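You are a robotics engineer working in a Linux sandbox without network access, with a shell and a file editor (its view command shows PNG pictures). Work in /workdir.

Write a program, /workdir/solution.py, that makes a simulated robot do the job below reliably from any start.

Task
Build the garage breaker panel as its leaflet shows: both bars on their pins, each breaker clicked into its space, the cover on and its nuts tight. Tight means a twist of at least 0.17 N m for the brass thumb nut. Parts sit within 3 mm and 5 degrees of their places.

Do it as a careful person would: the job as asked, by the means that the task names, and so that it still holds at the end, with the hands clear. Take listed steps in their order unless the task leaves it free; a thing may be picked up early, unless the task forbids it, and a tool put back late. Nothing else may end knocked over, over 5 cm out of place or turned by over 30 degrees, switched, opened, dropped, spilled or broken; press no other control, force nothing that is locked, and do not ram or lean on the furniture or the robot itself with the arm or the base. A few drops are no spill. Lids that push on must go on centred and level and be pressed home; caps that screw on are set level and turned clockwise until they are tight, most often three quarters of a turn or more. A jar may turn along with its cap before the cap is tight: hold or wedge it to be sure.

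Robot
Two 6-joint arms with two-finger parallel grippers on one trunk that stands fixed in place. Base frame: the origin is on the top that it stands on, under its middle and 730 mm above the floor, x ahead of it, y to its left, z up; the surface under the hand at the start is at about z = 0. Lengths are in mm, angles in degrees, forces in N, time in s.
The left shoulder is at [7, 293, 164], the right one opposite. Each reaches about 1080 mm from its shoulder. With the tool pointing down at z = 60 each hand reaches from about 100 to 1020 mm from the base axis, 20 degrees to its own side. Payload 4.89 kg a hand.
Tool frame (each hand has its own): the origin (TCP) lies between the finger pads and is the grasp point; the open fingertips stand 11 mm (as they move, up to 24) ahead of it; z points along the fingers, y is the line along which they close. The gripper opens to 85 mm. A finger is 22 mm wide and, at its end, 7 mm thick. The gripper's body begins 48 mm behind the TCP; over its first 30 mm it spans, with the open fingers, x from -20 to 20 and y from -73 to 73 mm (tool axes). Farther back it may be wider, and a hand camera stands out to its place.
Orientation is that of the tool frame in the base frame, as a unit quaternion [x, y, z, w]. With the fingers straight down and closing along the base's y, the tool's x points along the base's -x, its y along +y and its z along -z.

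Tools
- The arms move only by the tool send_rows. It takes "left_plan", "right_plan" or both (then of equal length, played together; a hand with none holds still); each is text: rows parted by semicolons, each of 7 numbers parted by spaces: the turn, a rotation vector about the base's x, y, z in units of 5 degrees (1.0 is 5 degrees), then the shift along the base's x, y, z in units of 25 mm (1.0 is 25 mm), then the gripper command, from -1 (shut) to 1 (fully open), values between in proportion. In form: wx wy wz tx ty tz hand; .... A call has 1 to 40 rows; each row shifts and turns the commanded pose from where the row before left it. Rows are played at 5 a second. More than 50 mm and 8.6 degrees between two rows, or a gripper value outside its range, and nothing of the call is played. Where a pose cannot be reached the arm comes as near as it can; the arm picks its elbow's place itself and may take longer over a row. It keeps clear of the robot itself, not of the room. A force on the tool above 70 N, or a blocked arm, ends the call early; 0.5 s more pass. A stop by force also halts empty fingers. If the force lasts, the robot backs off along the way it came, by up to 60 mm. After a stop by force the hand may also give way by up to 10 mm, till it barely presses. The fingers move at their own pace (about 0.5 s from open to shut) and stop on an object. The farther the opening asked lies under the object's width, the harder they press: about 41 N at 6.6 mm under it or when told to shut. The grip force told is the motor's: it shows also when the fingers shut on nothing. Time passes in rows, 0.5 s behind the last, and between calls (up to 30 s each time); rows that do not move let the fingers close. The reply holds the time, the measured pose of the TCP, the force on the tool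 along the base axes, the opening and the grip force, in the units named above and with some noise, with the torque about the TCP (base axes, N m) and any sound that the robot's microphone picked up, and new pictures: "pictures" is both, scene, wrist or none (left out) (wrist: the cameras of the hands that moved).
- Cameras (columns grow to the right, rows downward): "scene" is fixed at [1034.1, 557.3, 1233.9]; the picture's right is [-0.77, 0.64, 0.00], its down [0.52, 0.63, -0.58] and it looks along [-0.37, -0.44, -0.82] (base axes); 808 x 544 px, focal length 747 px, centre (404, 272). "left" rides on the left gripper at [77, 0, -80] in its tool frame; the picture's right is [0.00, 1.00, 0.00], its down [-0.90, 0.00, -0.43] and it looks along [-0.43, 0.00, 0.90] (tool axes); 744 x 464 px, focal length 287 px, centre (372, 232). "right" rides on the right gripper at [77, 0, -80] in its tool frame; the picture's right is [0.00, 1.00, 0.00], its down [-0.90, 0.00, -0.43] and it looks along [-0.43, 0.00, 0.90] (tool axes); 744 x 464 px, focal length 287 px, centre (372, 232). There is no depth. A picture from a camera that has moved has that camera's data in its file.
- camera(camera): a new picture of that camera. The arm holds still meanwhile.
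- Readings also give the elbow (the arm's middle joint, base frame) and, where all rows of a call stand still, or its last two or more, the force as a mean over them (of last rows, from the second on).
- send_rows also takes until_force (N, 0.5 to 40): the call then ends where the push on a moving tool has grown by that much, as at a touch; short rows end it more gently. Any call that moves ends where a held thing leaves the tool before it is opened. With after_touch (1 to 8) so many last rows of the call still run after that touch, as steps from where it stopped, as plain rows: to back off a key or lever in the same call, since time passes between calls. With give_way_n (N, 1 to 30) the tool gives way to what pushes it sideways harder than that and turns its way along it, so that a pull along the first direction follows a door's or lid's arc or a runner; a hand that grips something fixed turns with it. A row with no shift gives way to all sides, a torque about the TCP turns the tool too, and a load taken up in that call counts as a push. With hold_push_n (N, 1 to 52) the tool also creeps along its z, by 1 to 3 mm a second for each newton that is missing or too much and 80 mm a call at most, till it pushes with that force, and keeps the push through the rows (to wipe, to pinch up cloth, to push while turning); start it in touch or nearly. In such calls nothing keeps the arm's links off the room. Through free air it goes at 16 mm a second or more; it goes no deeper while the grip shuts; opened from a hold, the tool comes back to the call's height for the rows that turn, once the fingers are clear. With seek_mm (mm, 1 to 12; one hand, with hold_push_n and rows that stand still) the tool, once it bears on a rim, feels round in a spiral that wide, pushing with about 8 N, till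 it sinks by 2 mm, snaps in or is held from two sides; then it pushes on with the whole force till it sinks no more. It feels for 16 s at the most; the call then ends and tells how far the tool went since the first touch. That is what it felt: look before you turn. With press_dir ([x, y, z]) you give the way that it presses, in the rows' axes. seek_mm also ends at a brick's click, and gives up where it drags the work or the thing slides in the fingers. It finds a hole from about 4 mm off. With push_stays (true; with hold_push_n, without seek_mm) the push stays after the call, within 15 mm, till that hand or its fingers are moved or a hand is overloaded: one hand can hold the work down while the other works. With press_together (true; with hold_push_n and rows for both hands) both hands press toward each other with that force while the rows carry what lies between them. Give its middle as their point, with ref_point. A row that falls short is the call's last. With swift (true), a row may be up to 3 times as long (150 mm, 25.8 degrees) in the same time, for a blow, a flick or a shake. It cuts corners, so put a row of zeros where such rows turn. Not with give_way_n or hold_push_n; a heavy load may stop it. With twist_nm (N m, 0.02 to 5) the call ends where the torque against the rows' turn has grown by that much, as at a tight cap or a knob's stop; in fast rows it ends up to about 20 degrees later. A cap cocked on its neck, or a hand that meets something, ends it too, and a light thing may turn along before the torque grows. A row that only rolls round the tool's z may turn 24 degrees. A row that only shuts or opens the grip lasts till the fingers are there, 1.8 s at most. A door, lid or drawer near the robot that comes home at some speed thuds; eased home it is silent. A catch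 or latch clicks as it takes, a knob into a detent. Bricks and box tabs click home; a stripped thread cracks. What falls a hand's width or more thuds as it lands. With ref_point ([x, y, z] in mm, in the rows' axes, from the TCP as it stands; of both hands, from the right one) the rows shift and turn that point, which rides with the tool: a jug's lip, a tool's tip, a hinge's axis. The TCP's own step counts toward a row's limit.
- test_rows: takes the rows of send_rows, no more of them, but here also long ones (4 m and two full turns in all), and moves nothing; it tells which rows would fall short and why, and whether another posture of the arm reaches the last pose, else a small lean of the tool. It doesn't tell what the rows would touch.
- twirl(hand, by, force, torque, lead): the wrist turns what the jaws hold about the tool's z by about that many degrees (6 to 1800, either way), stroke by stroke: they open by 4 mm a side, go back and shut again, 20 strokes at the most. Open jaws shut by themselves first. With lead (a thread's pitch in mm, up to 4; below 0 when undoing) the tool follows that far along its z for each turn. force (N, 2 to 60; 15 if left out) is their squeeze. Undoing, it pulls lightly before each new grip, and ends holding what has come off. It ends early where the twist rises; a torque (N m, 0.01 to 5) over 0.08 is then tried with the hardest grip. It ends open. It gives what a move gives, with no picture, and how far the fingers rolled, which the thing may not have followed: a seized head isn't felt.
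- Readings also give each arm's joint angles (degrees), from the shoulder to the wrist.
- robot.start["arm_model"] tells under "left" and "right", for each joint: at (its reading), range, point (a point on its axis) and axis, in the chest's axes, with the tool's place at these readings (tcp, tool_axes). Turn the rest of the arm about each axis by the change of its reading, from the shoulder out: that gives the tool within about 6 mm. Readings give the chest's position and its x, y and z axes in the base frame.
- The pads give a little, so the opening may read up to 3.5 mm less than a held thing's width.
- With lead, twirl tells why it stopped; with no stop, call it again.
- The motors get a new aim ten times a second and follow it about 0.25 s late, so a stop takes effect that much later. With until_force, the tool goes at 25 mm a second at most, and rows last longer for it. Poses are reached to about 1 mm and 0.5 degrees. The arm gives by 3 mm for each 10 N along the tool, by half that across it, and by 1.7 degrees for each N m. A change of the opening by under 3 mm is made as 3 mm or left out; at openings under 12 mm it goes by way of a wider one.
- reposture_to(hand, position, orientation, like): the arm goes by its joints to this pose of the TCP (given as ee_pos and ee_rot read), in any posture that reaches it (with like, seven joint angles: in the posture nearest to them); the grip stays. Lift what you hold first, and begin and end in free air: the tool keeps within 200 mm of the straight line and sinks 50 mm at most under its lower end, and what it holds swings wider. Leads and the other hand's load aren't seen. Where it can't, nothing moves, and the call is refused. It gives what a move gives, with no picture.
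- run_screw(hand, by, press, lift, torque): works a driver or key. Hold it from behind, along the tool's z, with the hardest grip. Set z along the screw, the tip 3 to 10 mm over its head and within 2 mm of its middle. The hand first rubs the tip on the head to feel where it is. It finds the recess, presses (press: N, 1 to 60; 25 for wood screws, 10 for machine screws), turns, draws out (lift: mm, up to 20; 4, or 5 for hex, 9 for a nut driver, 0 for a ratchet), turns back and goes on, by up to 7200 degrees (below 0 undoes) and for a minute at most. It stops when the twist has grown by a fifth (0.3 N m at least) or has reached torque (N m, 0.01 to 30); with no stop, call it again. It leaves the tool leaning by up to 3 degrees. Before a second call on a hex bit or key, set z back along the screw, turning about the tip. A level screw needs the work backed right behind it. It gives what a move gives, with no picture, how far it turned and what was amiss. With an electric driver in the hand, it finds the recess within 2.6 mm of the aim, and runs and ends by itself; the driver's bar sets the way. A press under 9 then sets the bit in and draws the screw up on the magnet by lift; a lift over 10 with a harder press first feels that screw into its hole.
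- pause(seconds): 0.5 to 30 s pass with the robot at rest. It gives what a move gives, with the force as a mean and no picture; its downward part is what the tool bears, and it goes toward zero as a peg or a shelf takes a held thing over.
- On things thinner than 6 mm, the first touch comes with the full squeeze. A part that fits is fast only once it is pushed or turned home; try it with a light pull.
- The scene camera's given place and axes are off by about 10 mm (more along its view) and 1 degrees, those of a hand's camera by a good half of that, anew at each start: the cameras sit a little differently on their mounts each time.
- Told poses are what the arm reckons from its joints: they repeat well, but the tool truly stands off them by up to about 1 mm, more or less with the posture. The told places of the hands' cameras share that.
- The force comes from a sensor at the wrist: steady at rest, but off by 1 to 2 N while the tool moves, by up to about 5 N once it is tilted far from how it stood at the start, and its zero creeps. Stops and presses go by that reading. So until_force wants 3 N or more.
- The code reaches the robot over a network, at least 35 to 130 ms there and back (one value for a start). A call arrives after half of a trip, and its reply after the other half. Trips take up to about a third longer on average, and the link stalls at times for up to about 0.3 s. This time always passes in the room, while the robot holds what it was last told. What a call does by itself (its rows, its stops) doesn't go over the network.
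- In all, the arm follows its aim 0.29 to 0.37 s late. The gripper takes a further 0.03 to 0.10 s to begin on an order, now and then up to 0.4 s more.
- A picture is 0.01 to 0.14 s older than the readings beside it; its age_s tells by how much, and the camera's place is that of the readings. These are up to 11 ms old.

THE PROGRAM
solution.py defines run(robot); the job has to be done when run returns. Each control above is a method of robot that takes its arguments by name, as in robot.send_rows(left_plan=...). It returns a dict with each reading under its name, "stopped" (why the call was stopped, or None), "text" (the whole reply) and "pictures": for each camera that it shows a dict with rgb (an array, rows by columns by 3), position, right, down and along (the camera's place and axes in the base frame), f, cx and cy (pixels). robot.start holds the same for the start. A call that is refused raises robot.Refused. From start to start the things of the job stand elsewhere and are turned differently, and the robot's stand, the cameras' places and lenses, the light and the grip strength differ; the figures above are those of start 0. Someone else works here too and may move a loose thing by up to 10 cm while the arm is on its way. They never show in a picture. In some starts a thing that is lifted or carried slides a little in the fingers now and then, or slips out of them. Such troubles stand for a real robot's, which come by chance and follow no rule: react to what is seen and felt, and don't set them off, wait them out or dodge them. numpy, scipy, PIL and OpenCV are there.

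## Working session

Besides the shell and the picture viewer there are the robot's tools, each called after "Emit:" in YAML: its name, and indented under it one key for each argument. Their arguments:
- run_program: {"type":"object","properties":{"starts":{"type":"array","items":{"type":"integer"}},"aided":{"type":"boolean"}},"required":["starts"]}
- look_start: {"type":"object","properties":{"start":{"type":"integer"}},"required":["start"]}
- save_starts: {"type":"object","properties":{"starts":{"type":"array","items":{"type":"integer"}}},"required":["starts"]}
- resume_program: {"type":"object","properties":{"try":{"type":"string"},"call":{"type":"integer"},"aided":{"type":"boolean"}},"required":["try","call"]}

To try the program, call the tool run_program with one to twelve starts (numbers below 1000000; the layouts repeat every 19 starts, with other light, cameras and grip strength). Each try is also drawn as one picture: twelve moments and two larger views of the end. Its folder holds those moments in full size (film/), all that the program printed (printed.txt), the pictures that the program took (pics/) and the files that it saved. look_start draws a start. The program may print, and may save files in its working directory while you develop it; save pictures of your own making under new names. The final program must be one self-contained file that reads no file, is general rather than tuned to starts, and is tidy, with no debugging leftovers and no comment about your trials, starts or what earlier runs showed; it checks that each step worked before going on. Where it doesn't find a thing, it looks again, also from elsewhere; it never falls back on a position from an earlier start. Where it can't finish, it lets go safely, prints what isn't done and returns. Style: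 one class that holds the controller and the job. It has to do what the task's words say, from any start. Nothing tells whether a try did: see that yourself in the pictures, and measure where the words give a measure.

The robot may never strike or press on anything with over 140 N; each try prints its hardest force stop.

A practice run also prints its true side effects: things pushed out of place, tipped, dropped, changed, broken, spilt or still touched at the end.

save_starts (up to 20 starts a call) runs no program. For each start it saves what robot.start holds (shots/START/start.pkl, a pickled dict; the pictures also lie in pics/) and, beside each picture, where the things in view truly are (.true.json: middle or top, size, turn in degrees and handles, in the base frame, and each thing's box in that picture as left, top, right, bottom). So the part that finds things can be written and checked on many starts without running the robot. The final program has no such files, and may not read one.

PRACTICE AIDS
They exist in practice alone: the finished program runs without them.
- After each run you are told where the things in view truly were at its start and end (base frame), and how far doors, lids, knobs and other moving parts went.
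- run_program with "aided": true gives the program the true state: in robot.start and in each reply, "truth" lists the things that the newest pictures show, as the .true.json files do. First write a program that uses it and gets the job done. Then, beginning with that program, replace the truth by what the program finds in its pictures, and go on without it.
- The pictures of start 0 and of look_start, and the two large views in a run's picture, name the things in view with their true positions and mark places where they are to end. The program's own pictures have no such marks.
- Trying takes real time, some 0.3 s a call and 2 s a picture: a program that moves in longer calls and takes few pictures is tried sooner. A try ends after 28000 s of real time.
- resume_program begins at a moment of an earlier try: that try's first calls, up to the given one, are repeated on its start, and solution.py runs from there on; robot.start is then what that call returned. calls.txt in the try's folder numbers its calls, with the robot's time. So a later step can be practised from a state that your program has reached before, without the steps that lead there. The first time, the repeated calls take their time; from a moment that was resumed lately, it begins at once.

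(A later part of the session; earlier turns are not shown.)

```bash
cd /workdir && cat src/50_grasps.py; sed -n 1,330p src/60_job.py
```

```text
# ---------------------------------------------------------------- the leaflet, and ways to hold the parts

ROW = ("white", "blue", "red", "blue", "yellow", "green", "red", "blue", "red", "blue")


def leaflet_steps():
    """Each part with its pose in the panel, in the leaflet's order. The panel's label faces -y."""
    steps, slot = [(metal, shift(0, y, BAR_SEAT)) for metal, y in BARS.items()], 0
    for colour in ROW:
        steps.append((colour, shift((slot + POLES[colour] / 2 - 6) * PITCH, 0, SEAT)))
        slot += POLES[colour]
    return steps + [("cover", shift(z=RIM))] + [("nut", shift(x, y, NUT_SEAT)) for x, y in STUDS]


STEPS = leaflet_steps()
STEEPEST = 65


def like_turns(kind):
    """The turns about its upright axis that leave a part the same."""
    return [turn(Z, yaw) for yaw in range(0, 360, 360 if kind in POLES else 15 if kind == "nut" else 180)]


def misfit(kind, place, seat):
    """How far a part is from a seat, in mm and degrees."""
    if kind == "nut":
        return distance(place, seat)[0], np.degrees(np.arccos(min(1, place[:3, 2] @ seat[:3, 2])))
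    return min((distance(place, seat @ like) for like in like_turns(kind)), key=lambda d: d[1])


def grasp_of(tool, width, cost=0.0):
    """A grasp: the tool's pose in the part's frame, the part's width, and the opening to come with."""
    tips = moved(tool, [(x, y * (width / 2 + 7), fingertip(width + 1)) for x in (-11, 11) for y in (-1, 1)])
    return SimpleNamespace(tool=tool, width=width, cost=cost, tips=tips,
                           opening=min(OPEN, width + (14 if width < 5 else 11)))


def flips(kind):
    """The hand may come either way round, which for a round part is one of its like turns."""
    return [turn(Z, flip) for flip in ((0,) if kind == "nut" else (0, 180))]


@functools.cache
def final_grasps(kind):
    """The grasps from above with which a part can be set into the panel."""
    if kind in POLES:
        tips, width = [((2.5 if POLES[kind] == 1 else 0, 0, 42.6), 0)], 44
    elif kind in BARS:
        tips, width = [((0, 0, 2.5), 0), ((0, 0, 5), 1)], 12
    elif kind == "cover":
        tips, width = [((0, 45, 3), 0)], 4
    else:
        tips, width = [((x, 0, z), (z - 4) / 3 + abs(x) / 2) for z in (4, 6.5, 8.5) for x in (0, -2.5, 2.5)], 24.5
    return [grasp_of(pose(tip) @ DOWN @ flip @ shift(z=-fingertip(width)), width, cost)
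            for tip, cost in tips for flip in flips(kind)]


def handles(kind):
    """Pairs of faces to grip: a frame between them with y across, half sizes along x and z, width, cost."""
    if kind in POLES:
        half = SHAPES[kind].boxes[0, 3]
        return [(shift(z=21), (half, 21), 74, 0), (shift(z=50), (half - 0.5, 8), 44, 0),
                (shift(z=21) @ turn(Z, 90), (37, 21), 2 * half, 0), (shift(0, 8, 29) @ turn(X, 90), (half, 14), 58, 0)]
    if kind in BARS:
        return [(shift(z=6), (55, 6), 12, 0), (shift(z=6.5) @ turn(X, 90), (55, 6), 13, 0)]
    if kind == "nut":
        return [(shift(z=9), (0.5, 5), 24.5, 0), (shift(z=7) @ turn(X, 90), (6, 6), 14, 2)]
    return [(shift(0, 45, 10.6), (30, 9.4), 4, 0)]


@functools.cache
def all_grasps(kind):
    """Grasps from every side whose pads cover enough of a handle and whose hand is clear of the part."""
    grasps, boxes = [], SHAPES[kind].boxes
    middle = np.average(boxes[:, :3], axis=0, weights=boxes[:, 3:6].prod(1))
    for (centre, (half_x, half_z), width, extra), angle in itertools.product(handles(kind), range(0, 360, 15)):
        way, hand = turn(Y, angle), gripper_boxes(width + 1.5)
        face = lattice(-half_x, half_x, 0, 0, -half_z, half_z, counts=(23, 1, 13))
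        local, pad = face @ way[:3, :3], min(22, 2 * max(half_x, half_z)) * min(22, 2 * min(half_x, half_z))
        wide, deep = abs(local[:, 0]).max(), abs(local[:, 2]).max()
        margin = 1.5 if half_x < 1 else 0
        for side in [s for s in (0, -2.5, 2.5, -5, 5, -7.5, 7.5, -20, 20, -45, 45) if abs(s) < max(wide, 8)]:
            for depth in np.arange(deep + (3.5 if margin else -2.5), -deep, -max(1 if margin else 2, deep / 5)):
                touched = (abs(local[:, 0] - side) < 11 - margin) & (abs(local[:, 2] - depth + 18) < 18 - margin)
                covered = min(1.0, touched.mean() * 4 * half_x * half_z / pad)
                if covered < (0.25 if kind == "nut" else 0.4):
                    continue
                lever = np.linalg.norm(moved(centre, face[touched].mean(0)) - middle)
                cost = extra + 3 * (1 - covered) + lever / 15 + 0.6 * (angle % 90 > 0) + abs(side) / (6 if margin else 30)
                for flip in flips(kind):
                    tool = centre @ way @ shift(side, 0, depth - fingertip(width)) @ flip
                    if gap(placed(tool, hand), boxes, 2) > 0.5 - margin:
                        grasps.append(grasp_of(tool, width, cost))
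    return grasps


@functools.cache
def sweep(width, opening, back):
    """The room that a gripper takes as it comes in along its z from so far back, and shuts."""
    stages = [placed(shift(z=-z), gripper_boxes(opening)) for z in np.arange(0, back + 1, 25)]
    return np.concatenate([gripper_boxes(width + 1)[:6], *stages])


def can_pass(grasp, final, margin=3.0):
    """Whether one hand can take a part by the final grasp while the other holds it."""
    if grasp.tool[:3, 2] @ final.tool[:3, 2] > 0.3:
        return False
    return gap(*(placed(g.tool, sweep(g.width, g.opening, 50)) for g in (grasp, final)), 5) > margin


def rests(kind, grasp):
    """The ways in which a part that is held so can be stood on a level top, the most upright first."""
    turns = [np.eye(4)]
    if kind in POLES:
        turns += [turn(Y, 90), turn(Y, -90)]
    elif kind in BARS:
        turns += [turn(X, 90), turn(X, -90), turn(X, 180)]
    elif kind == "nut":
        across = grasp.tool[:3, 1] if abs(grasp.tool[2, 1]) < 0.7 else cross(grasp.tool[:3, 2], Z)
        level = turn(Z, np.degrees(np.arctan2(across[0], across[1])))
        turns += [turn(Y, 90) @ level, turn(Y, -90) @ level, turn(X, 180)]
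    found, hand = [], corners(sweep(grasp.width, grasp.opening, 0))
    for rest in (t @ pose(-SHAPES[kind].boxes[0, :3]) for t in turns):
        upward = (rest @ grasp.tool)[2]
        if upward[2] < -np.cos(np.radians(STEEPEST)) and abs(upward[1]) < 0.3:
            low, hand_low = lowest(kind, rest), (hand @ upward[:3]).min() + upward[3]
            if hand_low > low + 0.3:
                found.append(shift(z=max(-low, 1.5 - hand_low)) @ rest)
    return found


def quarter_turns(place):
    """By how many quarter turns a part is off upright; one that merely leans counts a half."""
    lean = np.degrees(np.arccos(np.clip(place[2, 2], -1, 1)))
    return 0.5 if 12 < lean < 45 else round(lean / 90)


@functools.cache
def passing_grasps(kind):
    """The grasps from which the other hand can take a breaker or a bar over."""
    finals = final_grasps(kind) if kind in POLES or kind in BARS else []
    return [g for g in all_grasps(kind) if any(can_pass(g, final) for final in finals)]


@functools.cache
def standing_grasps(kind, turns):
    """The grasps with which a part can be left so many quarter turns off upright."""
    return [g for g in all_grasps(kind) + final_grasps(kind) if turns in map(quarter_turns, rests(kind, g))]


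def onward_grasps(kind, turns):
    """The grasps that bring a part, off upright by so many quarter turns, nearer to its seat."""
    if turns == 0:
        return final_grasps(kind)
    if kind in BARS or (kind in POLES and turns <= 1):
        return passing_grasps(kind)
    return standing_grasps(kind, int(turns - 0.5))


def settled(kind, place, ground):
    """A fitted pose, made level if it nearly is, and set on the ground if it nearly touches it."""
    axis = place[:3, abs(place[2, :3]).argmax()]
    error = np.degrees(np.cross(axis * np.sign(axis[2]), Z))
    if np.linalg.norm(error) < (8 if kind == "nut" else 2.5):
        place = turned_about(place, moved(place, SHAPES[kind].boxes[0, :3]), error, 1)
    apart = gap(solid(kind, place), ground)
    return shift(z=-apart) @ place if abs(apart) < 2.5 else place


# ---------------------------------------------------------------- the job

PARK = {"left": shift(450, 410, 380) @ DOWN, "right": shift(450, -410, 380) @ DOWN}
SURVEY = ((430, 300, 0, 10), (560, 250, 0, 10), (520, 290, -80, 0), (570, 30, 0, 15), (530, 40, 80, 5), (380, 60, 0, 5))
TABLE = box(-300, 1500, -1200, 1200, -200, 0)[None]
# Furniture beyond the board's ends is kept clear of, and more so on the leaflet's side (+y).
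BEYOND = np.array([box(end * near, end * 1200, front, 900, 0, top) for end in (-1, 1)
                   for near, front, top in ((535, -150, 155), (740, -150, 200), (585, 170, 275))])
STANDOFF, HOVER, THREAD, TWIST, LEAFLET_SLIDE = 80.0, 95.0, 6.0, 0.27, 36.0
LEAST_RATING, FAIR_RATING, SURE_RATING = 0.13, 0.17, 0.22
# How much wider than a part the fingers open in the panel; from what height it is felt into its seat, and to what.
RELEASE = {"silver": 4.5, "copper": 4.5, "cover": 9}
ENTRY = {"silver": (15, 3), "copper": (15, 3), "cover": (21, 3), "nut": (19, THREAD + 3)}
NUDGES = [(0, 0)] + [tuple(p) for radius in (1.2, 2.4) for p in circle(radius, count=6)]


def beneath(place):
    """The column of air under a pose."""
    return placed(shift(*place[:2, 3]), box(-40, 40, -40, 40, 200, place[2, 3])[None])


def plan_of(cost, part, hand, grasp, final=None, meeting=None, spot=None):
    """A part is taken by a hand, and then set in, passed to the other hand at a meeting, or left on a spot."""
    return SimpleNamespace(cost=cost, part=part, hand=hand, grasp=grasp, final=final, meeting=meeting, spot=spot)


class PanelJob:
    """Finds the parts, plans how to hold each, and builds them into the panel."""

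    def __init__(self, robot):
        self.robot, self.reading = robot, robot.start
        self.troubles = (RuntimeError, robot.Refused)
        chest = np.array(robot.start["chest position"])
        self.arms = {hand: (chest + robot.start["arm_model"][hand]["point"][0], side)
                     for hand, side in zip(HANDS, (-1, 1))}
        self.parked = {hand: np.r_[arm_forward(*arm, arm_inverse(*arm, PARK[hand]))[1],
                                   placed(PARK[hand], sweep(OPEN, OPEN, 0)), beneath(PARK[hand])] for hand, arm in self.arms.items()}
        self.opening = dict.fromkeys(HANDS, OPEN)
        self.held = dict.fromkeys(HANDS)
        self.mounts = dict.fromkeys(HANDS, np.eye(4))
        self.woods = dict.fromkeys(HANDS, np.zeros(3))
        self.random = np.random.default_rng(0)
        self.board = self.panel = self.bare_wood = None
        self.leaflet = self.leaflet_home = None
        self.ground = TABLE
        self.loose, self.fitted = [], []
        self.assembly = joined([(SHAPES["panel"], np.eye(4))])
        self.setbacks, self.snapped = 0, False

    # ------------------------------------------------------------ what is where

    def tool(self, hand):
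        return pose(self.reading[f"{hand}_ee_pos"], Rotation.from_quat(self.reading[f"{hand}_ee_rot"]).as_matrix())

    def joints(self, hand):
        return np.delete(self.reading[f"{hand}_joint angles"], 2)

    def width(self, hand):
        return float(np.clip(self.reading[f"{hand}_grip_width"], 0, OPEN))

    def hand_boxes(self, hand):
        """The gripper and what it holds, in the tool's frame."""
        part = self.held[hand]
        if part:
            return np.concatenate([gripper_boxes(part.width), solid(part.kind, part.grip)])
        return np.concatenate([gripper_boxes(self.width(hand)), gripper_boxes(self.opening[hand])])

    def arm_boxes(self, hand):
        links = arm_forward(*self.arms[hand], self.joints(hand))[1]
        return np.concatenate([links, placed(self.tool(hand), self.hand_boxes(hand))])

    def parts_boxes(self, *without):
        return np.concatenate([NO_BOXES] + [solid(p.kind, p.place) for p in self.loose
                                            if all(p is not other for other in without)])

    def things(self, *without):
        """All that stands on the ground, as boxes."""
        fixed = ((self.leaflet, SHAPES["leaflet"].boxes), (self.board, BEYOND), (self.panel, self.assembly.boxes))
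        return np.concatenate([placed(*entry) for entry in fixed if entry[0] is not None] + [self.parts_boxes(*without)])

    def scenery(self, *without):
        return np.concatenate([self.ground, self.things(*without)])

    def forget(self, *parts):
        self.loose = [p for p in self.loose if all(p is not part for part in parts)]

    # ------------------------------------------------------------ moving

    def note(self, reply):
        """Takes in a reply and gives the reason for its stop, if any. Notices what has left the fingers."""
        self.reading = reply
        self.snapped |= "heard: snap" in reply["text"]
        for hand, part in self.held.items():
            if part and not self.holds(hand, part.width):
                self.held[hand], self.opening[hand] = None, part.width + 6
                raise RuntimeError(f"the {part.kind} part slipped out of the {hand} hand")
        return reply["stopped"]

    def holds(self, hand, width):
        return max(1.5, width - 4.5) < self.width(hand) < width + 3

    def send(self, hand, path, still=0, **options):
        """Plays a list of poses from where the tool is, then rows at rest."""
        poses = [self.tool(hand), *path]
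        rows = [np.r_[rotation / 5, way / 25] for way, rotation in map(difference, poses, poses[1:])]
        rows = [" ".join(f"{value:.4f}" for value in (*row, 2 * self.opening[hand] / OPEN - 1))
                for row in rows + [np.zeros(6)] * still]
        for first in range(0, len(rows), 40):
            stop = self.note(self.robot.send_rows(**{f"{hand}_plan": ";".join(rows[first:first + 40])}, **options))
            if stop:
                return stop
        return None

    def grip(self, hand, opening):
        self.opening[hand] = float(np.clip(opening, 0, OPEN))
        self.send(hand, [], still=2)

    def move(self, hand, *goals, step=30.0, still=1, **options):
        """Goes straight from pose to pose. Tells whether something stopped it."""
        path = [p for start, goal in zip((self.tool(hand), *goals), goals) for p in line(start, goal, step)]
        return bool(self.send(hand, path, still, **options))

    def reach(self, hand, tool, obstacles):
        """The joint angles for a tool pose at which the arm is clear of the obstacles, its hand and the other arm."""
        joints = arm_inverse(*self.arms[hand], tool)
        if joints is not None:
            links, gripper = arm_forward(*self.arms[hand], joints)[1], placed(tool, sweep(OPEN, OPEN, 0))
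            if (arm_gap(links, obstacles, 6) > max(0, 4 - self.setbacks) and gap(gripper, links[:3], 16) > 15
                    and gap(np.r_[links, gripper], self.parked[OTHER[hand]], 26) > 25):
                return joints
        return None

    def detours(self, hand, start, goal):
        """Lists of postures to pass through on a way: none, raised ones, then any between here and home."""
        yield []
        for rise in (40, 90, 160):
            first, last = (arm_inverse(*self.arms[hand], shift(z=rise) @ end) for end in (start, goal))
            yield from (vias for vias in ([first], [last], [first, last]) if all(v is not None for v in vias))
        ends = [arm_inverse(*self.arms[hand], end) for end in (start, goal, PARK[hand])]
        ends = np.array([end for end in ends if end is not None])
        for count in np.repeat((1, 2), 150):
            shares = self.random.dirichlet(np.ones(len(ends)), (count, 6))
            vias = (shares * ends.T).sum(-1) + self.random.normal(0, 12, (count, 6))
            yield list(np.clip(vias, JOINT_LOW, JOINT_HIGH))

    def route(self, hand, goal):
        """Poses along a way by the joints that keeps clear of everything and does not dip."""
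        arm, own, start = self.arms[hand], self.hand_boxes(hand), self.tool(hand)
        ends = [self.joints(hand), arm_inverse(*arm, goal)]
        if ends[1] is None:
            raise RuntimeError(f"the {hand} hand cannot reach that far")
        obstacles = np.concatenate([self.things(), self.arm_boxes(OTHER[hand])])

        def clearances(joints):
            tool, links = arm_forward(*arm, joints)
            boxes = placed(tool, own)
            return np.array([gap(boxes, obstacles, 25), arm_gap(links, obstacles, 9), gap(boxes, links[:3], 20),
                             min(corners(boxes)[..., 2].min(), 275 if self.board is None else 100)])

        least = np.minimum(*map(clearances, ends)) - (2, 1, 2, 8)
        step = 30.0 if self.held[hand] else 47.0
        for vias in self.detours(hand, start, goal):
            postures = [ends[0], *vias, ends[1]]
            fine = np.concatenate([np.linspace(a, b, 2 + int(abs(b - a).max()))[1:]
                                   for a, b in zip(postures, postures[1:])])
            if all((clearances(joints) >= least).all() for joints in self.random.permutation(fine[::2])):
                path, tools = [start], [arm_forward(*arm, joints)[0] for joints in fine[:-1]] + [goal]
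                for tool, following in zip(tools, tools[1:]):
                    if (np.array(distance(path[-1], following)) > (step, 8.3)).any():
                        path += line(path[-1], tool)
                return path[1:] + line(path[-1], goal)
        raise RuntimeError(f"no clear way for the {hand} hand")

    def travel(self, hand, goal, opening=None):
        if opening is not None:
            self.opening[hand] = opening
        stop = self.send(hand, self.route(hand, goal), still=2)
        if stop or (np.array(distance(self.tool(hand), goal)) > (8, 3)).any():
            raise RuntimeError(f"the {hand} hand did not arrive: {stop}")

    def park(self, hand):
        if distance(self.tool(hand), PARK[hand])[0] > 20:
            self.travel(hand, PARK[hand])

    def back_off(self, hand):
        self.move(hand, self.tool(hand) @ shift(z=-STANDOFF), still=2)

    # ------------------------------------------------------------ looking

    def view_of(self, hand, picture):
        boxes = [placed(self.tool(h), gripper_boxes(self.width(h))) for h in HANDS] + [self.arm_boxes(OTHER[hand])[:6]]
        return mount_view(take_view(picture, hand, np.concatenate(boxes)), self.mounts[hand], self.woods[hand])

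    def look(self, hand):
        return self.view_of(hand, self.robot.camera(camera=hand)["pictures"][hand])

    def survey(self, spread):
        """Pictures of the whole bench from both hands; spread scatters the places they are taken from."""
        views = []
        for hand, sign in zip(HANDS, (1, -1)):
            self.park(OTHER[hand])
            for entry in SURVEY:
                x, y, yaw, tilt = entry + spread * self.random.uniform(-1, 1, 4) * (60, 60, 30, 8)
                goal = shift(x, sign * y, 310 - 30 * spread) @ turn(Z, sign * yaw) @ turn(Y, tilt) @ DOWN
                clear = gap(placed(goal, gripper_boxes(OPEN)), self.things()) > 25
                if clear and self.reach(hand, goal, self.things()) is not None:
                    self.travel(hand, goal, OPEN)
                    views.append(self.look(hand))
            self.park(hand)
        return views

    def true_up(self, views, landmarks=()):
        """Learns how each camera sits on its mount and how it shows colours."""
        self.mounts = calibrate(views, landmarks)
        self.woods = {hand: wood_tones([view for view in views if view.hand == hand]) for hand in HANDS}
        for view in views:
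            mount_view(view, self.mounts[view.hand], self.woods[view.hand])

    def get_bearings(self):
        """Calibrates the cameras and finds the board, the leaflet and the parts."""
        views = [self.view_of(hand, self.robot.start["pictures"][hand]) for hand in HANDS]
        for hand in sorted(HANDS, key=lambda h: -abs(self.tool(h)[1, 3])):
            self.move(hand, shift(z=PARK[hand][2, 3] - self.tool(hand)[2, 3]) @ self.tool(hand))
            self.park(hand)
        for spread in (0, 0.3, 0.3):
            views += self.survey(spread)
            self.true_up(views)
            board, board_quality = find_board(views)
            panel, panel_quality = find_panel(self.assembly, views)
            leaflet, leaflet_quality = find_leaflet(views, board)
            if min(board_quality, panel_quality, leaflet_quality / 2) > 0.15:
                break
        else:
            raise RuntimeError("the board, the panel and the leaflet were not all found")
        self.true_up(views, [(SHAPES["board"], board), (self.assembly, panel)])
        board, _ = fit(SHAPES["board"], board, views, sigma=LEVEL)
        self.board = board @ turn(Z, 180 * (moved(inverse(board), leaflet[:3, 3])[1] < 0))
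        self.leaflet_home = leaflet
        self.ground = np.concatenate([TABLE, solid("board", board)])
        self.take_stock(views)
        for part in self.loose:
            if part.kind in (*BARS, "cover") and part.place[2, 3] > BOARD + 4:
                length, breadth = (35, 16) if part.kind in BARS else (110, 70)
                blocks = box(-length, length, -breadth, breadth, BOARD - part.place[2, 3], 0)
                self.ground = np.concatenate([self.ground, placed(part.place, blocks[None])])

    def review(self, views, parts):
        """Refits those of the parts that the views show. Gives the ones that are no longer there."""
        gone = []
        for part in parts:
            others, near = self.scenery(part), showing(views, part.place[:3, 3])
            if sum(len(visible_edges(SHAPES[part.kind], part.place, view, others)[0]) for view in near) >= 45:
                freedom = 5 if len(near) > 1 and part.kind in POLES else 0.2
                place, rating = rated(part.kind, part.place, near, others, sigma=(8, 8, freedom, freedom, freedom, 8))
                if rating < LEAST_RATING:
                    gone.append(part)
                else:
                    part.place = settled(part.kind, place, self.ground)
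        return gone

    def close_looks(self, point):
        """Pictures of a point from close by, from up to three sides."""
        views, sights, things = [], [], self.things()
        hands = sorted(HANDS, key=lambda h: self.arms[h][1] * point[1])
        leans = [np.eye(4)] + [turn(yaw[:3, 1], tilt) for tilt in (25, 45) for yaw in YAWS[::4]]
        for back, lean, hand, yaw in itertools.product((120, 190), leans, hands, (-70, 70, 0, 160)):
            goal = pose(point) @ lean @ turn(Z, yaw) @ DOWN @ shift(z=-back)
            eye = (goal @ CAMERA_MOUNT)[:3, 3]
            if (len(views) < 3 and all(unit(eye - point) @ sight < 0.93 for sight in sights)
                    and gap(placed(goal, gripper_boxes(OPEN)), self.scenery()) > 20
                    and not hidden(eye, point[None], things, 15)[0] and self.reach(hand, goal, things) is not None):
                self.park(OTHER[hand])
                self.travel(hand, goal, OPEN)
                views.append(self.look(hand))
                sights.append(unit(eye - point))
        return views

    def inspect(self, kind, point):
        """Looks closely for a part of this kind round a point, and adds it to the known ones."""
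        views = self.close_looks(point)
        if len(views) > 1:
            place, rating = best((place, rating) for place, rating in find_parts(kind, 1, views, self.scenery(), self.board)
                                 if np.linalg.norm(solid(kind, place)[0, :3] - point) < 60)
            if rating > FAIR_RATING:
                self.loose.append(SimpleNamespace(kind=kind, place=settled(kind, place, self.ground)))

    def missing(self, kind):
        return sum(k == kind for k, _ in STEPS[len(self.fitted):]) - sum(part.kind == kind for part in self.loose)

    def take_stock(self, views):
        """Finds the leaflet and the panel, checks the known parts, and searches for those that are missing."""
        leaflet, leaflet_quality = find_leaflet(views, self.board)
        panel, quality = find_panel(self.assembly, views)
        if leaflet_quality < 0.3 or quality < 0.2:
            raise RuntimeError("the leaflet or the panel was not found")
        self.leaflet, self.panel = leaflet, panel
        self.forget(*self.review(views, self.loose))
        self.bare_wood, doubtful = paint_map(views, "wood", BOARD / 2, 5.0), []
        for kind in ("cover", *POLES, *BARS, "nut"):
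            count = self.missing(kind)
            found = find_parts(kind, count, views, self.scenery(), self.board)[:count + 2] if count else []
            for place, rating in found:
                if rating > SURE_RATING and self.missing(kind):
                    self.loose.append(SimpleNamespace(kind=kind, place=place))
                elif rating > 0.02:
                    doubtful.append((kind, solid(kind, place)[0, :3]))
        self.forget(*self.review(views, self.loose))
        kind, seat = STEPS[len(self.fitted)]
        place, rating = rated(kind, panel @ shift(z=2) @ seat, views, self.things(), sigma=(2, 2, 4, 1, 1, 1))
        if rating > FAIR_RATING and self.missing(kind):
            self.loose.append(SimpleNamespace(kind=kind, place=place))
        for kind, point in doubtful:
            if self.missing(kind):
                self.inspect(kind, point)

    def gauge(self, hand, view):
        """Measures how the held part sits in the fingers; it may have slid or swung between the pads."""
        part, tool = self.held[hand], self.tool(hand)
        slides = [shift(x, 0, z) for x, z in ((0, 0), (0, 6), (0, 12), (6, 0), (-6, 0))] + [turn(Y, 14), turn(Y, -14)]
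        fits = [rated(part.kind, tool @ slide @ part.grip, [view], NO_BOXES, reaches=(10, 8, 5, 4, 3, 2),
                      sigma=(5, 0.3, 5, 0.1, 3, 0.1), axes=tool[:3, :3]) for slide in slides]
        place, rating = max(fits, key=lambda f: f[1] / (1 + np.dot(distance(f[0], tool @ part.grip), (0.03, 0.01))))
        if rating < LEAST_RATING:
            raise RuntimeError(f"the {part.kind} part is not seen in the {hand} hand")
        if part.kind in POLES:
            place = right_way_round(part.kind, place, [view], NO_BOXES, 0.2)
        part.grip = inverse(tool) @ place
```

```bash
cd /workdir && sed -n 330,824p src/60_job.py
```

```text
    def sight(self, hand, view, seat):
        """Where a seat in the panel lies as this view shows it, so that the arm's own error drops out."""
        part = self.held[hand]
        others = np.concatenate([self.parts_boxes(), solid(part.kind, self.tool(hand) @ part.grip) if part else NO_BOXES])
        panel, quality = fit(self.assembly, self.panel, [view], others, (6, 5, 4, 3, 2, 2), (3, 3, 0.1, 0.03, 0.03, 2))
        if quality < 0.15 or distance(panel, self.panel)[0] > 6:
            raise RuntimeError("the panel is not where it was")
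        if abs(seat[2, 3] - NUT_SEAT) < 0.1 and part:
            stud, quality = fit(SHAPES["stud"], panel @ seat, [view], others, (4, 3, 2, 2), (1, 1) + (0.01,) * 4)
            if quality > 0.3:
                return stud
        return panel @ seat

    # ------------------------------------------------------------ planning

    def picks(self, kind, place, grasps, things, enough=16):
        """Costs, hands and grasps with which a part at this pose can be taken, the easiest first.

        After setbacks the costs are shaken up, so that another way is tried.
        """
        found, likes = [], np.array(like_turns(kind))
        tools = (place @ likes)[:, None] @ np.reshape([g.tool for g in grasps], (-1, 4, 4))
        tips = np.reshape([g.tips for g in grasps], (-1, 4, 3))
        grounded = inside(np.array([moved(place @ like, tips) for like in likes]), self.ground, 1.4).any(-1)
        tilts = np.degrees(np.arccos(np.clip(-tools[..., 2, 2], -1, 1)))
        costs = tilts / 25 + [g.cost for g in grasps] + self.random.uniform(0, max(0, self.setbacks - 1), tilts.shape)
        for i, k in sorted(zip(*np.nonzero((tilts <= STEEPEST) & ~grounded)), key=costs.__getitem__):
            grasp = grasp_of(likes[i] @ grasps[k].tool, grasps[k].width)
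            for extra, grasp.opening in ((0, grasp.opening), (1, grasp.width + 6)):
                boxes = placed(tools[i, k], sweep(grasp.width, grasp.opening, STANDOFF))
                room = gap(boxes, things, 8) if gap(boxes, self.ground, 2) > 1.4 else 0
                if room > 1.4:
                    strains = ((hand, self.strain(hand, tools[i, k], things)) for hand in HANDS)
                    found += [(costs[i, k] + extra + (8 - room) / 3 + strain, hand, grasp)
                              for hand, strain in strains if strain is not None]
                    break
            if len(found) >= enough:
                break
        return sorted(found, key=lambda f: f[0])

    def strain(self, hand, tool, things, roll_cost=0.002):
        """The cost of the posture for a tool pose; None if the arm cannot get there from behind and from above."""
        ways = (tool @ shift(z=-STANDOFF), shift(z=HOVER) @ tool, tool @ shift(z=-STANDOFF / 2))
        joints = self.reach(hand, tool, things)
        if joints is None or any(self.reach(hand, way, things) is None for way in ways):
            return None
        return abs(joints[[0, 1, 5]]) @ (0.01, 0.01, roll_cost)

    def pinned(self, part, *without):
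        """Whether another part lies in the way of lifting this one."""
        others = self.parts_boxes(part, *without)
        return any(gap(solid(part.kind, shift(z=rise) @ part.place), others, 1) < -2.5 for rise in (8, 20, 40))

    def seating(self, hand, kind, seat, grasp):
        """The cost and the turn of a seat at which a hand can leave a part that it holds so; None if there is none."""
        things, options = self.things(), []
        boxes = sweep(grasp.width, grasp.width + RELEASE.get(kind, 10), STANDOFF)
        for like in like_turns(kind):
            tool = self.panel @ seat @ like @ grasp.tool
            strain = self.strain(hand, tool, things, 0.02 if kind == "nut" else 0.002)
            if strain is not None and gap(placed(tool, boxes), things, 1) > -0.8:
                options.append((strain, seat @ like))
        return min(options, key=lambda o: o[0], default=None)

    def meeting(self, giver, grasp, final):
        """A pose in the air at which one hand can pass a part to the other, or None."""
        taker, things = OTHER[giver], self.things()
        first, second = grasp.tool[:3, 2], final.tool[:3, 2]
        local = frame((grasp.tool + final.tool)[:3, 3] / 2, first + second + 0.01 * X, first - second)
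        away = np.sign(self.board[0, 3] - self.panel[0, 3] + 1e-3)
        for rise, roll, yaw, ahead, aside in itertools.product((170, 230), (0, 25, -25, 50, -50), (0, 25, -25),
                                                               (170 * away, 110 * away, 0), (0, -70, 70)):
            middle = shift(self.panel[0, 3] + ahead, aside, rise) @ turn(Z, yaw) @ turn(Y, roll)
            place = middle @ frame((0, 0, 0), -Z, self.arms[giver][1] * Y) @ inverse(local)
            bodies = []
            for hand, g in ((giver, grasp), (taker, final)):
                tool = place @ g.tool
                joints = [self.reach(hand, t, things) for t in (tool, tool @ shift(z=-STANDOFF), shift(z=-25) @ tool)]
                boxes = placed(tool, sweep(g.width, g.opening, STANDOFF))
                if any(j is None for j in joints) or gap(boxes, things) < 30:
                    break
                bodies.append((arm_forward(*self.arms[hand], joints[0])[1], boxes))
            else:
                if min(gap(bodies[0][0], np.concatenate(bodies[1])), gap(bodies[1][0], bodies[0][1])) > 40:
                    return place
        return None

    def free_spots(self, kind, origin, things):
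        """Level places on bare wood with room round them for a part, near and roomy ones first."""
        radius, spots = np.linalg.norm(corners(SHAPES[kind].boxes)[..., :2], axis=-1).max() + 12, []
        for point in lattice(-480, 480, -300, 300, 0, 0, counts=(33, 21, 1)):
            beyond = (abs(point[:2]) - SHAPES["board"].boxes[0, 3:5]).max()
            if -radius + 10 < beyond < radius + 5:
                continue
            spot = shift(*moved(self.board, point)[:2], BOARD if beyond < 0 else 0)
            row, column = ((spot[:2, 3] - BENCH_LOW) / 5).astype(int)
            wood = self.bare_wood[max(0, row - 9):row + 10, max(0, column - 9):column + 10]
            column_box = placed(spot, box(-radius, radius, -radius, radius, 1, 70)[None])
            room = min(gap(column_box, things, 40), gap(column_box, self.ground[2:], 40) + 15)
            if room > 8 and wood.size == 19 * 19 and (beyond < 0 or wood.mean() > 0.7):
                awkward = np.maximum(abs(spot[:2, 3] - (520, 0)) - (130, 330), 0).sum() / 30
                spots.append((distance(spot, origin)[0] / 250 - room / 15 + (beyond > 0) + awkward, spot))
        return [spot for _, spot in sorted(spots, key=lambda s: s[0])]

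    def goes_on(self, kind, place, things):
        """Whether a part at this pose can be taken on its way into the panel."""
        return bool(self.picks(kind, place, onward_grasps(kind, quarter_turns(place)), things, enough=1))

    def free_place(self, hand, kind, grasp, rest, origin, must_go_on=True, keep_free=NO_BOXES):
        """A pose on a free spot at which a hand can leave a part that it holds so; None if there is none."""
        things, fingers, tries = self.things(), sweep(grasp.width, grasp.width + 11, STANDOFF), 0
        for spot, yaw in itertools.product(self.free_spots(kind, origin, np.r_[things, keep_free])[:40], YAWS[::3]):
            place = spot @ yaw @ rest
            boxes = placed(place @ grasp.tool, fingers)
            if (gap(boxes, things, 6) > 5 and gap(boxes, self.ground, 2) > 1.4
                    and self.strain(hand, place @ grasp.tool, things) is not None):
                if not must_go_on or self.goes_on(kind, place, things):
                    return place
                tries += 1
                if tries > 20:
                    break
        return None

    def straight_in(self, part, seat):
        if quarter_turns(part.place) < (0.5 if part.kind == "nut" else 1):
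            for cost, hand, grasp in self.picks(part.kind, part.place, final_grasps(part.kind), self.things(part)):
                seating = self.seating(hand, part.kind, seat, grasp)
                if seating:
                    return plan_of(cost + seating[0], part, hand, grasp)
        return None

    def handed_over(self, part, seat):
        for cost, hand, grasp in self.picks(part.kind, part.place, passing_grasps(part.kind), self.things(part)):
            for final in final_grasps(part.kind):
                if can_pass(grasp, final) and self.seating(OTHER[hand], part.kind, seat, final):
                    meeting = self.meeting(hand, grasp, final)
                    if meeting is not None:
                        return plan_of(cost, part, hand, grasp, final=final, meeting=meeting)
        return None

    def moved_aside(self, part, keep_free=NO_BOXES):
        """A plan to take a part and leave it on a free spot, more upright if that can be done."""
        now = int(quarter_turns(part.place) + 0.5)
        for turns in range(min(1, now) if part.kind in POLES else 0, now + 1):
            picks = self.picks(part.kind, part.place, standing_grasps(part.kind, turns), self.things(part))
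            options = [(cost + 2 * (1 + (rest @ grasp.tool)[2, 2]), hand, grasp, rest) for cost, hand, grasp in picks
                       for rest in rests(part.kind, grasp) if quarter_turns(rest) == turns]
            for cost, hand, grasp, rest in sorted(options, key=lambda o: o[0])[:8]:
                spot = self.free_place(hand, part.kind, grasp, rest, part.place, keep_free=keep_free)
                if spot is not None:
                    return plan_of(cost + 5 * turns, part, hand, grasp, spot=spot)
        return None

    def cleared(self, part):
        """A plan to move a neighbour that is in a part's way, best one whose going alone frees it."""
        def apart(other):
            return gap(solid(part.kind, part.place), solid(other.kind, other.place), 80)

        def frees(*others):
            grasps = standing_grasps(part.kind, int(quarter_turns(part.place) + 0.5))
            return not self.pinned(part, *others) and bool(
                self.picks(part.kind, part.place, grasps, self.things(part, *others), enough=1))

        near = [p for p in self.loose if p is not part and p.kind != "cover" and apart(p) < 80]
        if not near or not frees(*near):
            return None
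        around = placed(pose(solid(part.kind, part.place)[0, :3]), box(-110, 110, -110, 110, -50, 50)[None])
        plans = (self.moved_aside(other, around) for other in sorted(near, key=lambda p: apart(p) - 80 * frees(p))
                 if not self.pinned(other))
        return next(filter(None, plans), None)

    def plan(self, kind, seat):
        """The next thing to do toward filling a seat; None if no part can be taken."""
        parts = [p for p in self.loose if p.kind == kind]
        if not parts:
            raise RuntimeError(f"no {kind} part is in sight")
        free = [p for p in parts if not self.pinned(p)]
        for way, candidates in ((lambda p: self.straight_in(p, seat), free), (lambda p: self.handed_over(p, seat), free),
                                (self.moved_aside, free), (self.cleared, parts)):
            plans = list(filter(None, map(way, candidates)))
            if plans:
                return min(plans, key=lambda plan: plan.cost)
        return None

    def sits_in(self, part, seat):
        """Whether a part is already in a seat, if not yet clicked or screwed home."""
        way, angle = misfit(part.kind, part.place, self.panel @ seat)
        return way < (9 if part.kind == "nut" else 3) and angle < 6

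    # ------------------------------------------------------------ handling

    def take(self, hand, part, place, grasp):
        """Comes in from the stand-off and grips a part that is at this pose."""
        goal = place @ grasp.tool
        lined_up = goal @ shift(z=(inverse(goal) @ self.tool(hand))[2, 3] + 10)
        if self.move(hand, lined_up, goal, step=10.0, until_force=7) and distance(self.tool(hand), goal)[0] > 2:
            raise RuntimeError(f"the fingers met something on the way to the {part.kind} part")
        self.grip(hand, 0)
        if not self.holds(hand, grasp.width):
            self.grip(hand, grasp.opening)
            raise RuntimeError(f"the fingers did not close on the {part.kind} part")
        off = (inverse(self.tool(hand)) @ goal)[:3, 3]
        self.held[OTHER[hand]], self.held[hand] = None, part
        part.width, part.grip = grasp.width, shift(off[0], 0, off[2]) @ inverse(grasp.tool)

    def pick(self, plan):
        """Looks at the part from close by and grips it. Gives False if what it sees calls for a new plan."""
        part, hand, grasp, before = plan.part, plan.hand, plan.grasp, plan.part.place
        self.park(OTHER[hand])
        self.travel(hand, before @ grasp.tool @ shift(z=-STANDOFF), grasp.opening)
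        view = self.look(hand)
        self.review([view], [p for p in self.loose if p is not part and distance(p.place, before)[0] < 150])
        if self.review([view], [part]):
            self.forget(part)
            raise RuntimeError(f"the {part.kind} part is not where it was")
        if part.kind in POLES:
            part.place = right_way_round(part.kind, part.place, [view], self.scenery(part), 0.3)
        fingers = placed(part.place @ grasp.tool, sweep(grasp.width, grasp.opening, STANDOFF))
        if (np.array(distance(part.place, before)) > (10, 20)).any() or gap(fingers, self.scenery(part)) < 0.3:
            return False
        self.take(hand, part, part.place, grasp)
        self.forget(part)
        return True

    def lift(self, hand):
        part, start = self.held[hand], self.tool(hand)
        if self.move(hand, shift(z=15) @ start, step=5.0, still=0, until_force=18):
            raise RuntimeError(f"the {part.kind} part is held fast")
        rise = max(20, HOVER + BOARD - lowest(part.kind, start @ part.grip))
        self.move(hand, shift(z=rise) @ start, step=20.0)

    def release(self, hand, extra):
        part, self.held[hand] = self.held[hand], None
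        part.place = self.tool(hand) @ part.grip
        self.grip(hand, part.width + extra)
        return part

    def hand_over(self, giver, final, meeting):
        taker, part = OTHER[giver], self.held[giver]
        self.travel(giver, meeting @ inverse(part.grip))
        self.travel(taker, meeting @ final.tool @ shift(z=-60), final.opening)
        view = self.look(taker)
        self.gauge(giver, view)
        place, width = self.tool(giver) @ part.grip, part.width
        if part.kind in BARS and not shows_screws(place, view):
            raise RuntimeError(f"the {part.kind} bar is held the wrong way up")
        final = min(final_grasps(part.kind), key=lambda g: distance(place @ g.tool, self.tool(taker))[1])
        if (not can_pass(grasp_of(inverse(part.grip), width), final, 0)
                or self.reach(taker, place @ final.tool, self.things()) is None):
            raise RuntimeError(f"the {part.kind} part has slid too far to be passed on")
        self.take(taker, part, place, final)
        self.grip(giver, width + 11)
        self.back_off(giver)
        self.park(giver)

    def set_down(self, hand, place):
        part = self.held[hand]
        self.travel(hand, shift(z=HOVER - 10) @ place @ inverse(part.grip))
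        try:
            self.gauge(hand, self.look(hand))
        except RuntimeError as trouble:
            print(trouble)
        goal = place @ inverse(part.grip)
        if not self.move(hand, shift(z=HOVER - 20) @ goal, shift(z=6) @ goal, step=10.0, still=0, until_force=6):
            self.move(hand, shift(z=-4) @ goal, step=1.0, until_force=4)
        self.release(hand, 11)
        self.back_off(hand)
        self.inspect(part.kind, solid(part.kind, part.place)[0, :3])

    def lower(self, hand, seat):
        """Brings the held part over its seat and lets it down into it. Gives the seat's pose as seen."""
        part = self.held[hand]
        seating = self.seating(hand, part.kind, seat, grasp_of(inverse(part.grip), part.width))
        if not seating:
            raise RuntimeError(f"the {part.kind} part cannot be set in as it is held")
        seat, hover = seating[1], HOVER - seat[2, 3]
        self.travel(hand, self.panel @ shift(z=hover) @ seat @ inverse(part.grip))
        for nudges in (NUDGES[:7], NUDGES):
            view = self.look(hand)
            self.gauge(hand, view)
            place = self.sight(hand, view, seat)
            if not self.seating(hand, part.kind, seat, grasp_of(inverse(part.grip), part.width)):
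                raise RuntimeError(f"the {part.kind} part has slid too far to be set in")
            if self.feel_in(hand, place, hover, nudges):
                return place
        raise RuntimeError(f"the {part.kind} part does not go into its seat")

    def feel_in(self, hand, place, hover, nudges):
        """Lets the held part down at each nudge in turn till it sinks into its seat; else rises again."""
        part = self.held[hand]
        entry, slack = ENTRY.get(part.kind, (14, 4))
        aside, force = (1.3, 12) if part.kind in POLES else (0, 6)

        def tool_at(x, y, z):
            return place @ shift(x, y, z) @ inverse(part.grip)

        if not self.move(hand, tool_at(aside, 0, hover - 5), tool_at(aside, 0, entry), step=10.0, until_force=9):
            for x, y in nudges:
                self.move(hand, tool_at(x + aside / 3, y, entry), tool_at(x + aside / 3, y, -4), step=2.0,
                          until_force=force)
                height = (inverse(place) @ self.tool(hand) @ part.grip)[2, 3]
                if height < slack:
                    return True
                self.move(hand, shift(z=entry - height) @ self.tool(hand), step=10.0)
        height = (inverse(place) @ self.tool(hand) @ part.grip)[2, 3]
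        self.move(hand, shift(z=hover - height) @ self.tool(hand), step=10.0, still=2)
        return False

    def click(self, hand):
        """Presses the held breaker down till it snaps. Tells whether it did."""
        for options in ({"until_force": 40}, {"until_force": 40}):
            if not self.snapped:
                self.move(hand, shift(z=-28) @ self.tool(hand), step=2.0, **options)
        return self.snapped

    def tighten(self, hand, place):
        """Screws down the nut that sits on its stud between the open fingers."""
        def upright(height):
            return frame(place[:3, 3] + (height + fingertip(24.5)) * Z, -Z, heading)

        heading, height = self.tool(hand)[:3, 1], THREAD + 4
        for _ in range(6):
            self.move(hand, upright(height))
            stop = self.note(self.robot.twirl(hand=hand, by=840, force=25, torque=TWIST, lead=1))
            if stop:
                if "torque asked" not in stop:
                    raise RuntimeError(f"the nut was not tightened: {stop}")
                return
            height = max(3.5, self.tool(hand)[2, 3] - fingertip(24.5) - place[2, 3])
        raise RuntimeError("the nut does not get tight")

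    def confirm(self, hand, part, seat):
        """Looks whether a part sits in its seat, and if so counts it to the panel."""
        self.back_off(hand)
        view = self.look(hand)
        place = self.sight(hand, view, seat)
        found, rating = rated(part.kind, place, [view], self.things(part), reaches=(6, 5, 4, 3, 2),
                              sigma=(2, 2, 2, 0.5, 0.5, 1))
        way, angle = misfit(part.kind, found, place)
        if rating < LEAST_RATING or way > 3 or angle > 4:
            raise RuntimeError(f"the {part.kind} part is not seen in its seat")
        self.forget(part)
        self.fitted.append((SHAPES[part.kind], seat))
        self.assembly = joined([(SHAPES["panel"], np.eye(4))] + self.fitted)

    def slide_leaflet(self, length):
        """Pushes the leaflet along its bottom edge with the back of a shut finger."""
        way, things, options = np.sign(length), self.things(), []
        for hand, yaw in itertools.product(HANDS, (90, -90)):
            start = self.leaflet @ shift(-245 * way, 58, 119) @ turn(X, 30) @ turn(Z, yaw) @ DOWN
            end = shift(*self.leaflet[:3, 0] * (length + 20 * way)) @ start
            fingers, strain = placed(start, gripper_boxes(0)), self.strain(hand, start, things)
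            if strain is not None and gap(fingers, things) > 10 and self.reach(hand, end, self.parts_boxes()) is not None:
                options.append((strain, hand, start, end))
        if not options:
            raise RuntimeError("the leaflet is in the way and cannot be reached")
        _, hand, start, end = min(options, key=lambda o: o[0])
        self.park(OTHER[hand])
        self.grip(hand, 0)
        self.travel(hand, start)
        self.move(hand, end, step=4.0, until_force=15)
        self.move(hand, start, step=15.0)
        self.leaflet = self.leaflet @ shift(length)
        self.park(hand)
        self.take_stock(self.survey(0))

    def make_room(self, kind, seat):
        """Slides the leaflet a little to one side of its place, if an arm then gets past it to a part."""
        here, home = self.leaflet, (inverse(self.leaflet) @ self.leaflet_home)[0, 3]
        for share, side in itertools.product((0.6, 1), (-LEAFLET_SLIDE, LEAFLET_SLIDE)):
            self.leaflet = here @ shift(home + share * side)
            helps = abs(home + side) > 8 and self.plan(kind, seat)
            self.leaflet = here
            if helps:
                return self.slide_leaflet(home + side)
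        raise RuntimeError(f"no {kind} part can be taken")

    def carry_out(self, plan, seat):
        """Takes a part and leaves it on its spot or in the seat. In the seat, gives the hand and the seat as seen."""
        part, hand = plan.part, plan.hand
        if not self.pick(plan):
            return None
        self.lift(hand)
        if plan.spot is not None:
            self.set_down(hand, plan.spot)
            return None
        if plan.final:
            self.hand_over(hand, plan.final, plan.meeting)
            hand = OTHER[hand]
        self.snapped = False
        place = self.lower(hand, seat)
        if part.kind in POLES and not self.click(hand):
            raise RuntimeError(f"the {part.kind} breaker did not click")
        self.release(hand, RELEASE.get(part.kind, 10))
        return hand, place

    def revisit(self, part, seat):
        """Goes back to a part that lies in its seat, and presses a breaker home. Gives the hand and the seat as seen."""
        self.forget(part)
        options = [(*seating, hand, grasp) for hand, grasp in itertools.product(HANDS, final_grasps(part.kind))
                   if (seating := self.seating(hand, part.kind, seat, grasp))]
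        if not options:
            raise RuntimeError(f"the {part.kind} part cannot be reached in its seat")
        _, seat, hand, grasp = min(options, key=lambda o: o[0] + o[3].cost)
        self.park(OTHER[hand])
        self.travel(hand, self.panel @ seat @ grasp.tool @ shift(z=-STANDOFF), grasp.width + 10)
        place = self.sight(hand, self.look(hand), seat)
        if part.kind in POLES:
            self.snapped = False
            self.take(hand, part, place @ shift(z=2), grasp)
            self.click(hand)
            self.release(hand, 10)
        return hand, place

    def advance(self, kind, seat):
        """Plans and makes one move toward filling a seat. Tells whether it is filled."""
        part, seated = next((p for p in self.loose if p.kind == kind and self.sits_in(p, seat)), None), None
        if part:
            seated = self.revisit(part, seat)
        elif plan := self.plan(kind, seat):
            part, seated = plan.part, self.carry_out(plan, seat)
        else:
            self.make_room(kind, seat)
        if not seated:
            return False
        hand, place = seated
        part.place = self.panel @ seat
        self.loose.append(part)
        if kind == "nut":
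            self.tighten(hand, place)
        self.confirm(hand, part, seat)
        return True

    # ------------------------------------------------------------ the whole job

    def put_away(self, hand):
        """Leaves the held part on a free spot."""
        part = self.held[hand]
        if lowest(part.kind, self.tool(hand) @ part.grip) < HOVER:
            self.lift(hand)
        grasp = grasp_of(inverse(part.grip), part.width)
        places = (self.free_place(hand, part.kind, grasp, rest, self.tool(hand), must_go_on=False)
                  for rest in rests(part.kind, grasp))
        self.set_down(hand, next((place for place in places if place is not None), part.place))

    def let_go(self):
        """Empties both hands as gently as can be, and parks them."""
        for hand in sorted(HANDS, key=lambda h: bool(self.held[h])):
            if self.held[hand]:
                try:
                    self.put_away(hand)
                except self.troubles as trouble:
                    print(trouble)
            if self.held[hand]:
                self.move(hand, shift(z=-self.tool(hand)[2, 3]) @ self.tool(hand), step=5.0, until_force=6)
                self.release(hand, 8)
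            obstacles = np.concatenate([self.scenery(), self.arm_boxes(OTHER[hand])])
            if gap(placed(self.tool(hand), self.hand_boxes(hand)), obstacles) < 30:
                self.back_off(hand)
            self.park(hand)

    def install(self, kind, seat):
        self.setbacks, upset = 0, False
        for _ in range(20):
            try:
                if upset:
                    self.let_go()
                    self.take_stock(self.survey(min(1, (self.setbacks - 1) / 2)))
                    upset = False
                if self.advance(kind, seat):
                    return
            except self.troubles as trouble:
                self.setbacks, upset = self.setbacks + 1, True
                print(f"Setback: {trouble}.")
                if self.setbacks > 7:
                    break
        raise RuntimeError(f"the {kind} part could not be built in")

    def build(self):
        try:
            self.get_bearings()
            while len(self.fitted) < len(STEPS):
                self.install(*STEPS[len(self.fitted)])
            print("The panel is built.")
        except self.troubles as trouble:
            print(f"Stopped: {trouble}. Not done:", ", ".join(kind for kind, _ in STEPS[len(self.fitted):]))
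        try:
            self.let_go()
        except self.troubles as trouble:
            print(f"The hands are not parked: {trouble}.")


def run(robot):
    PanelJob(robot).build()
```

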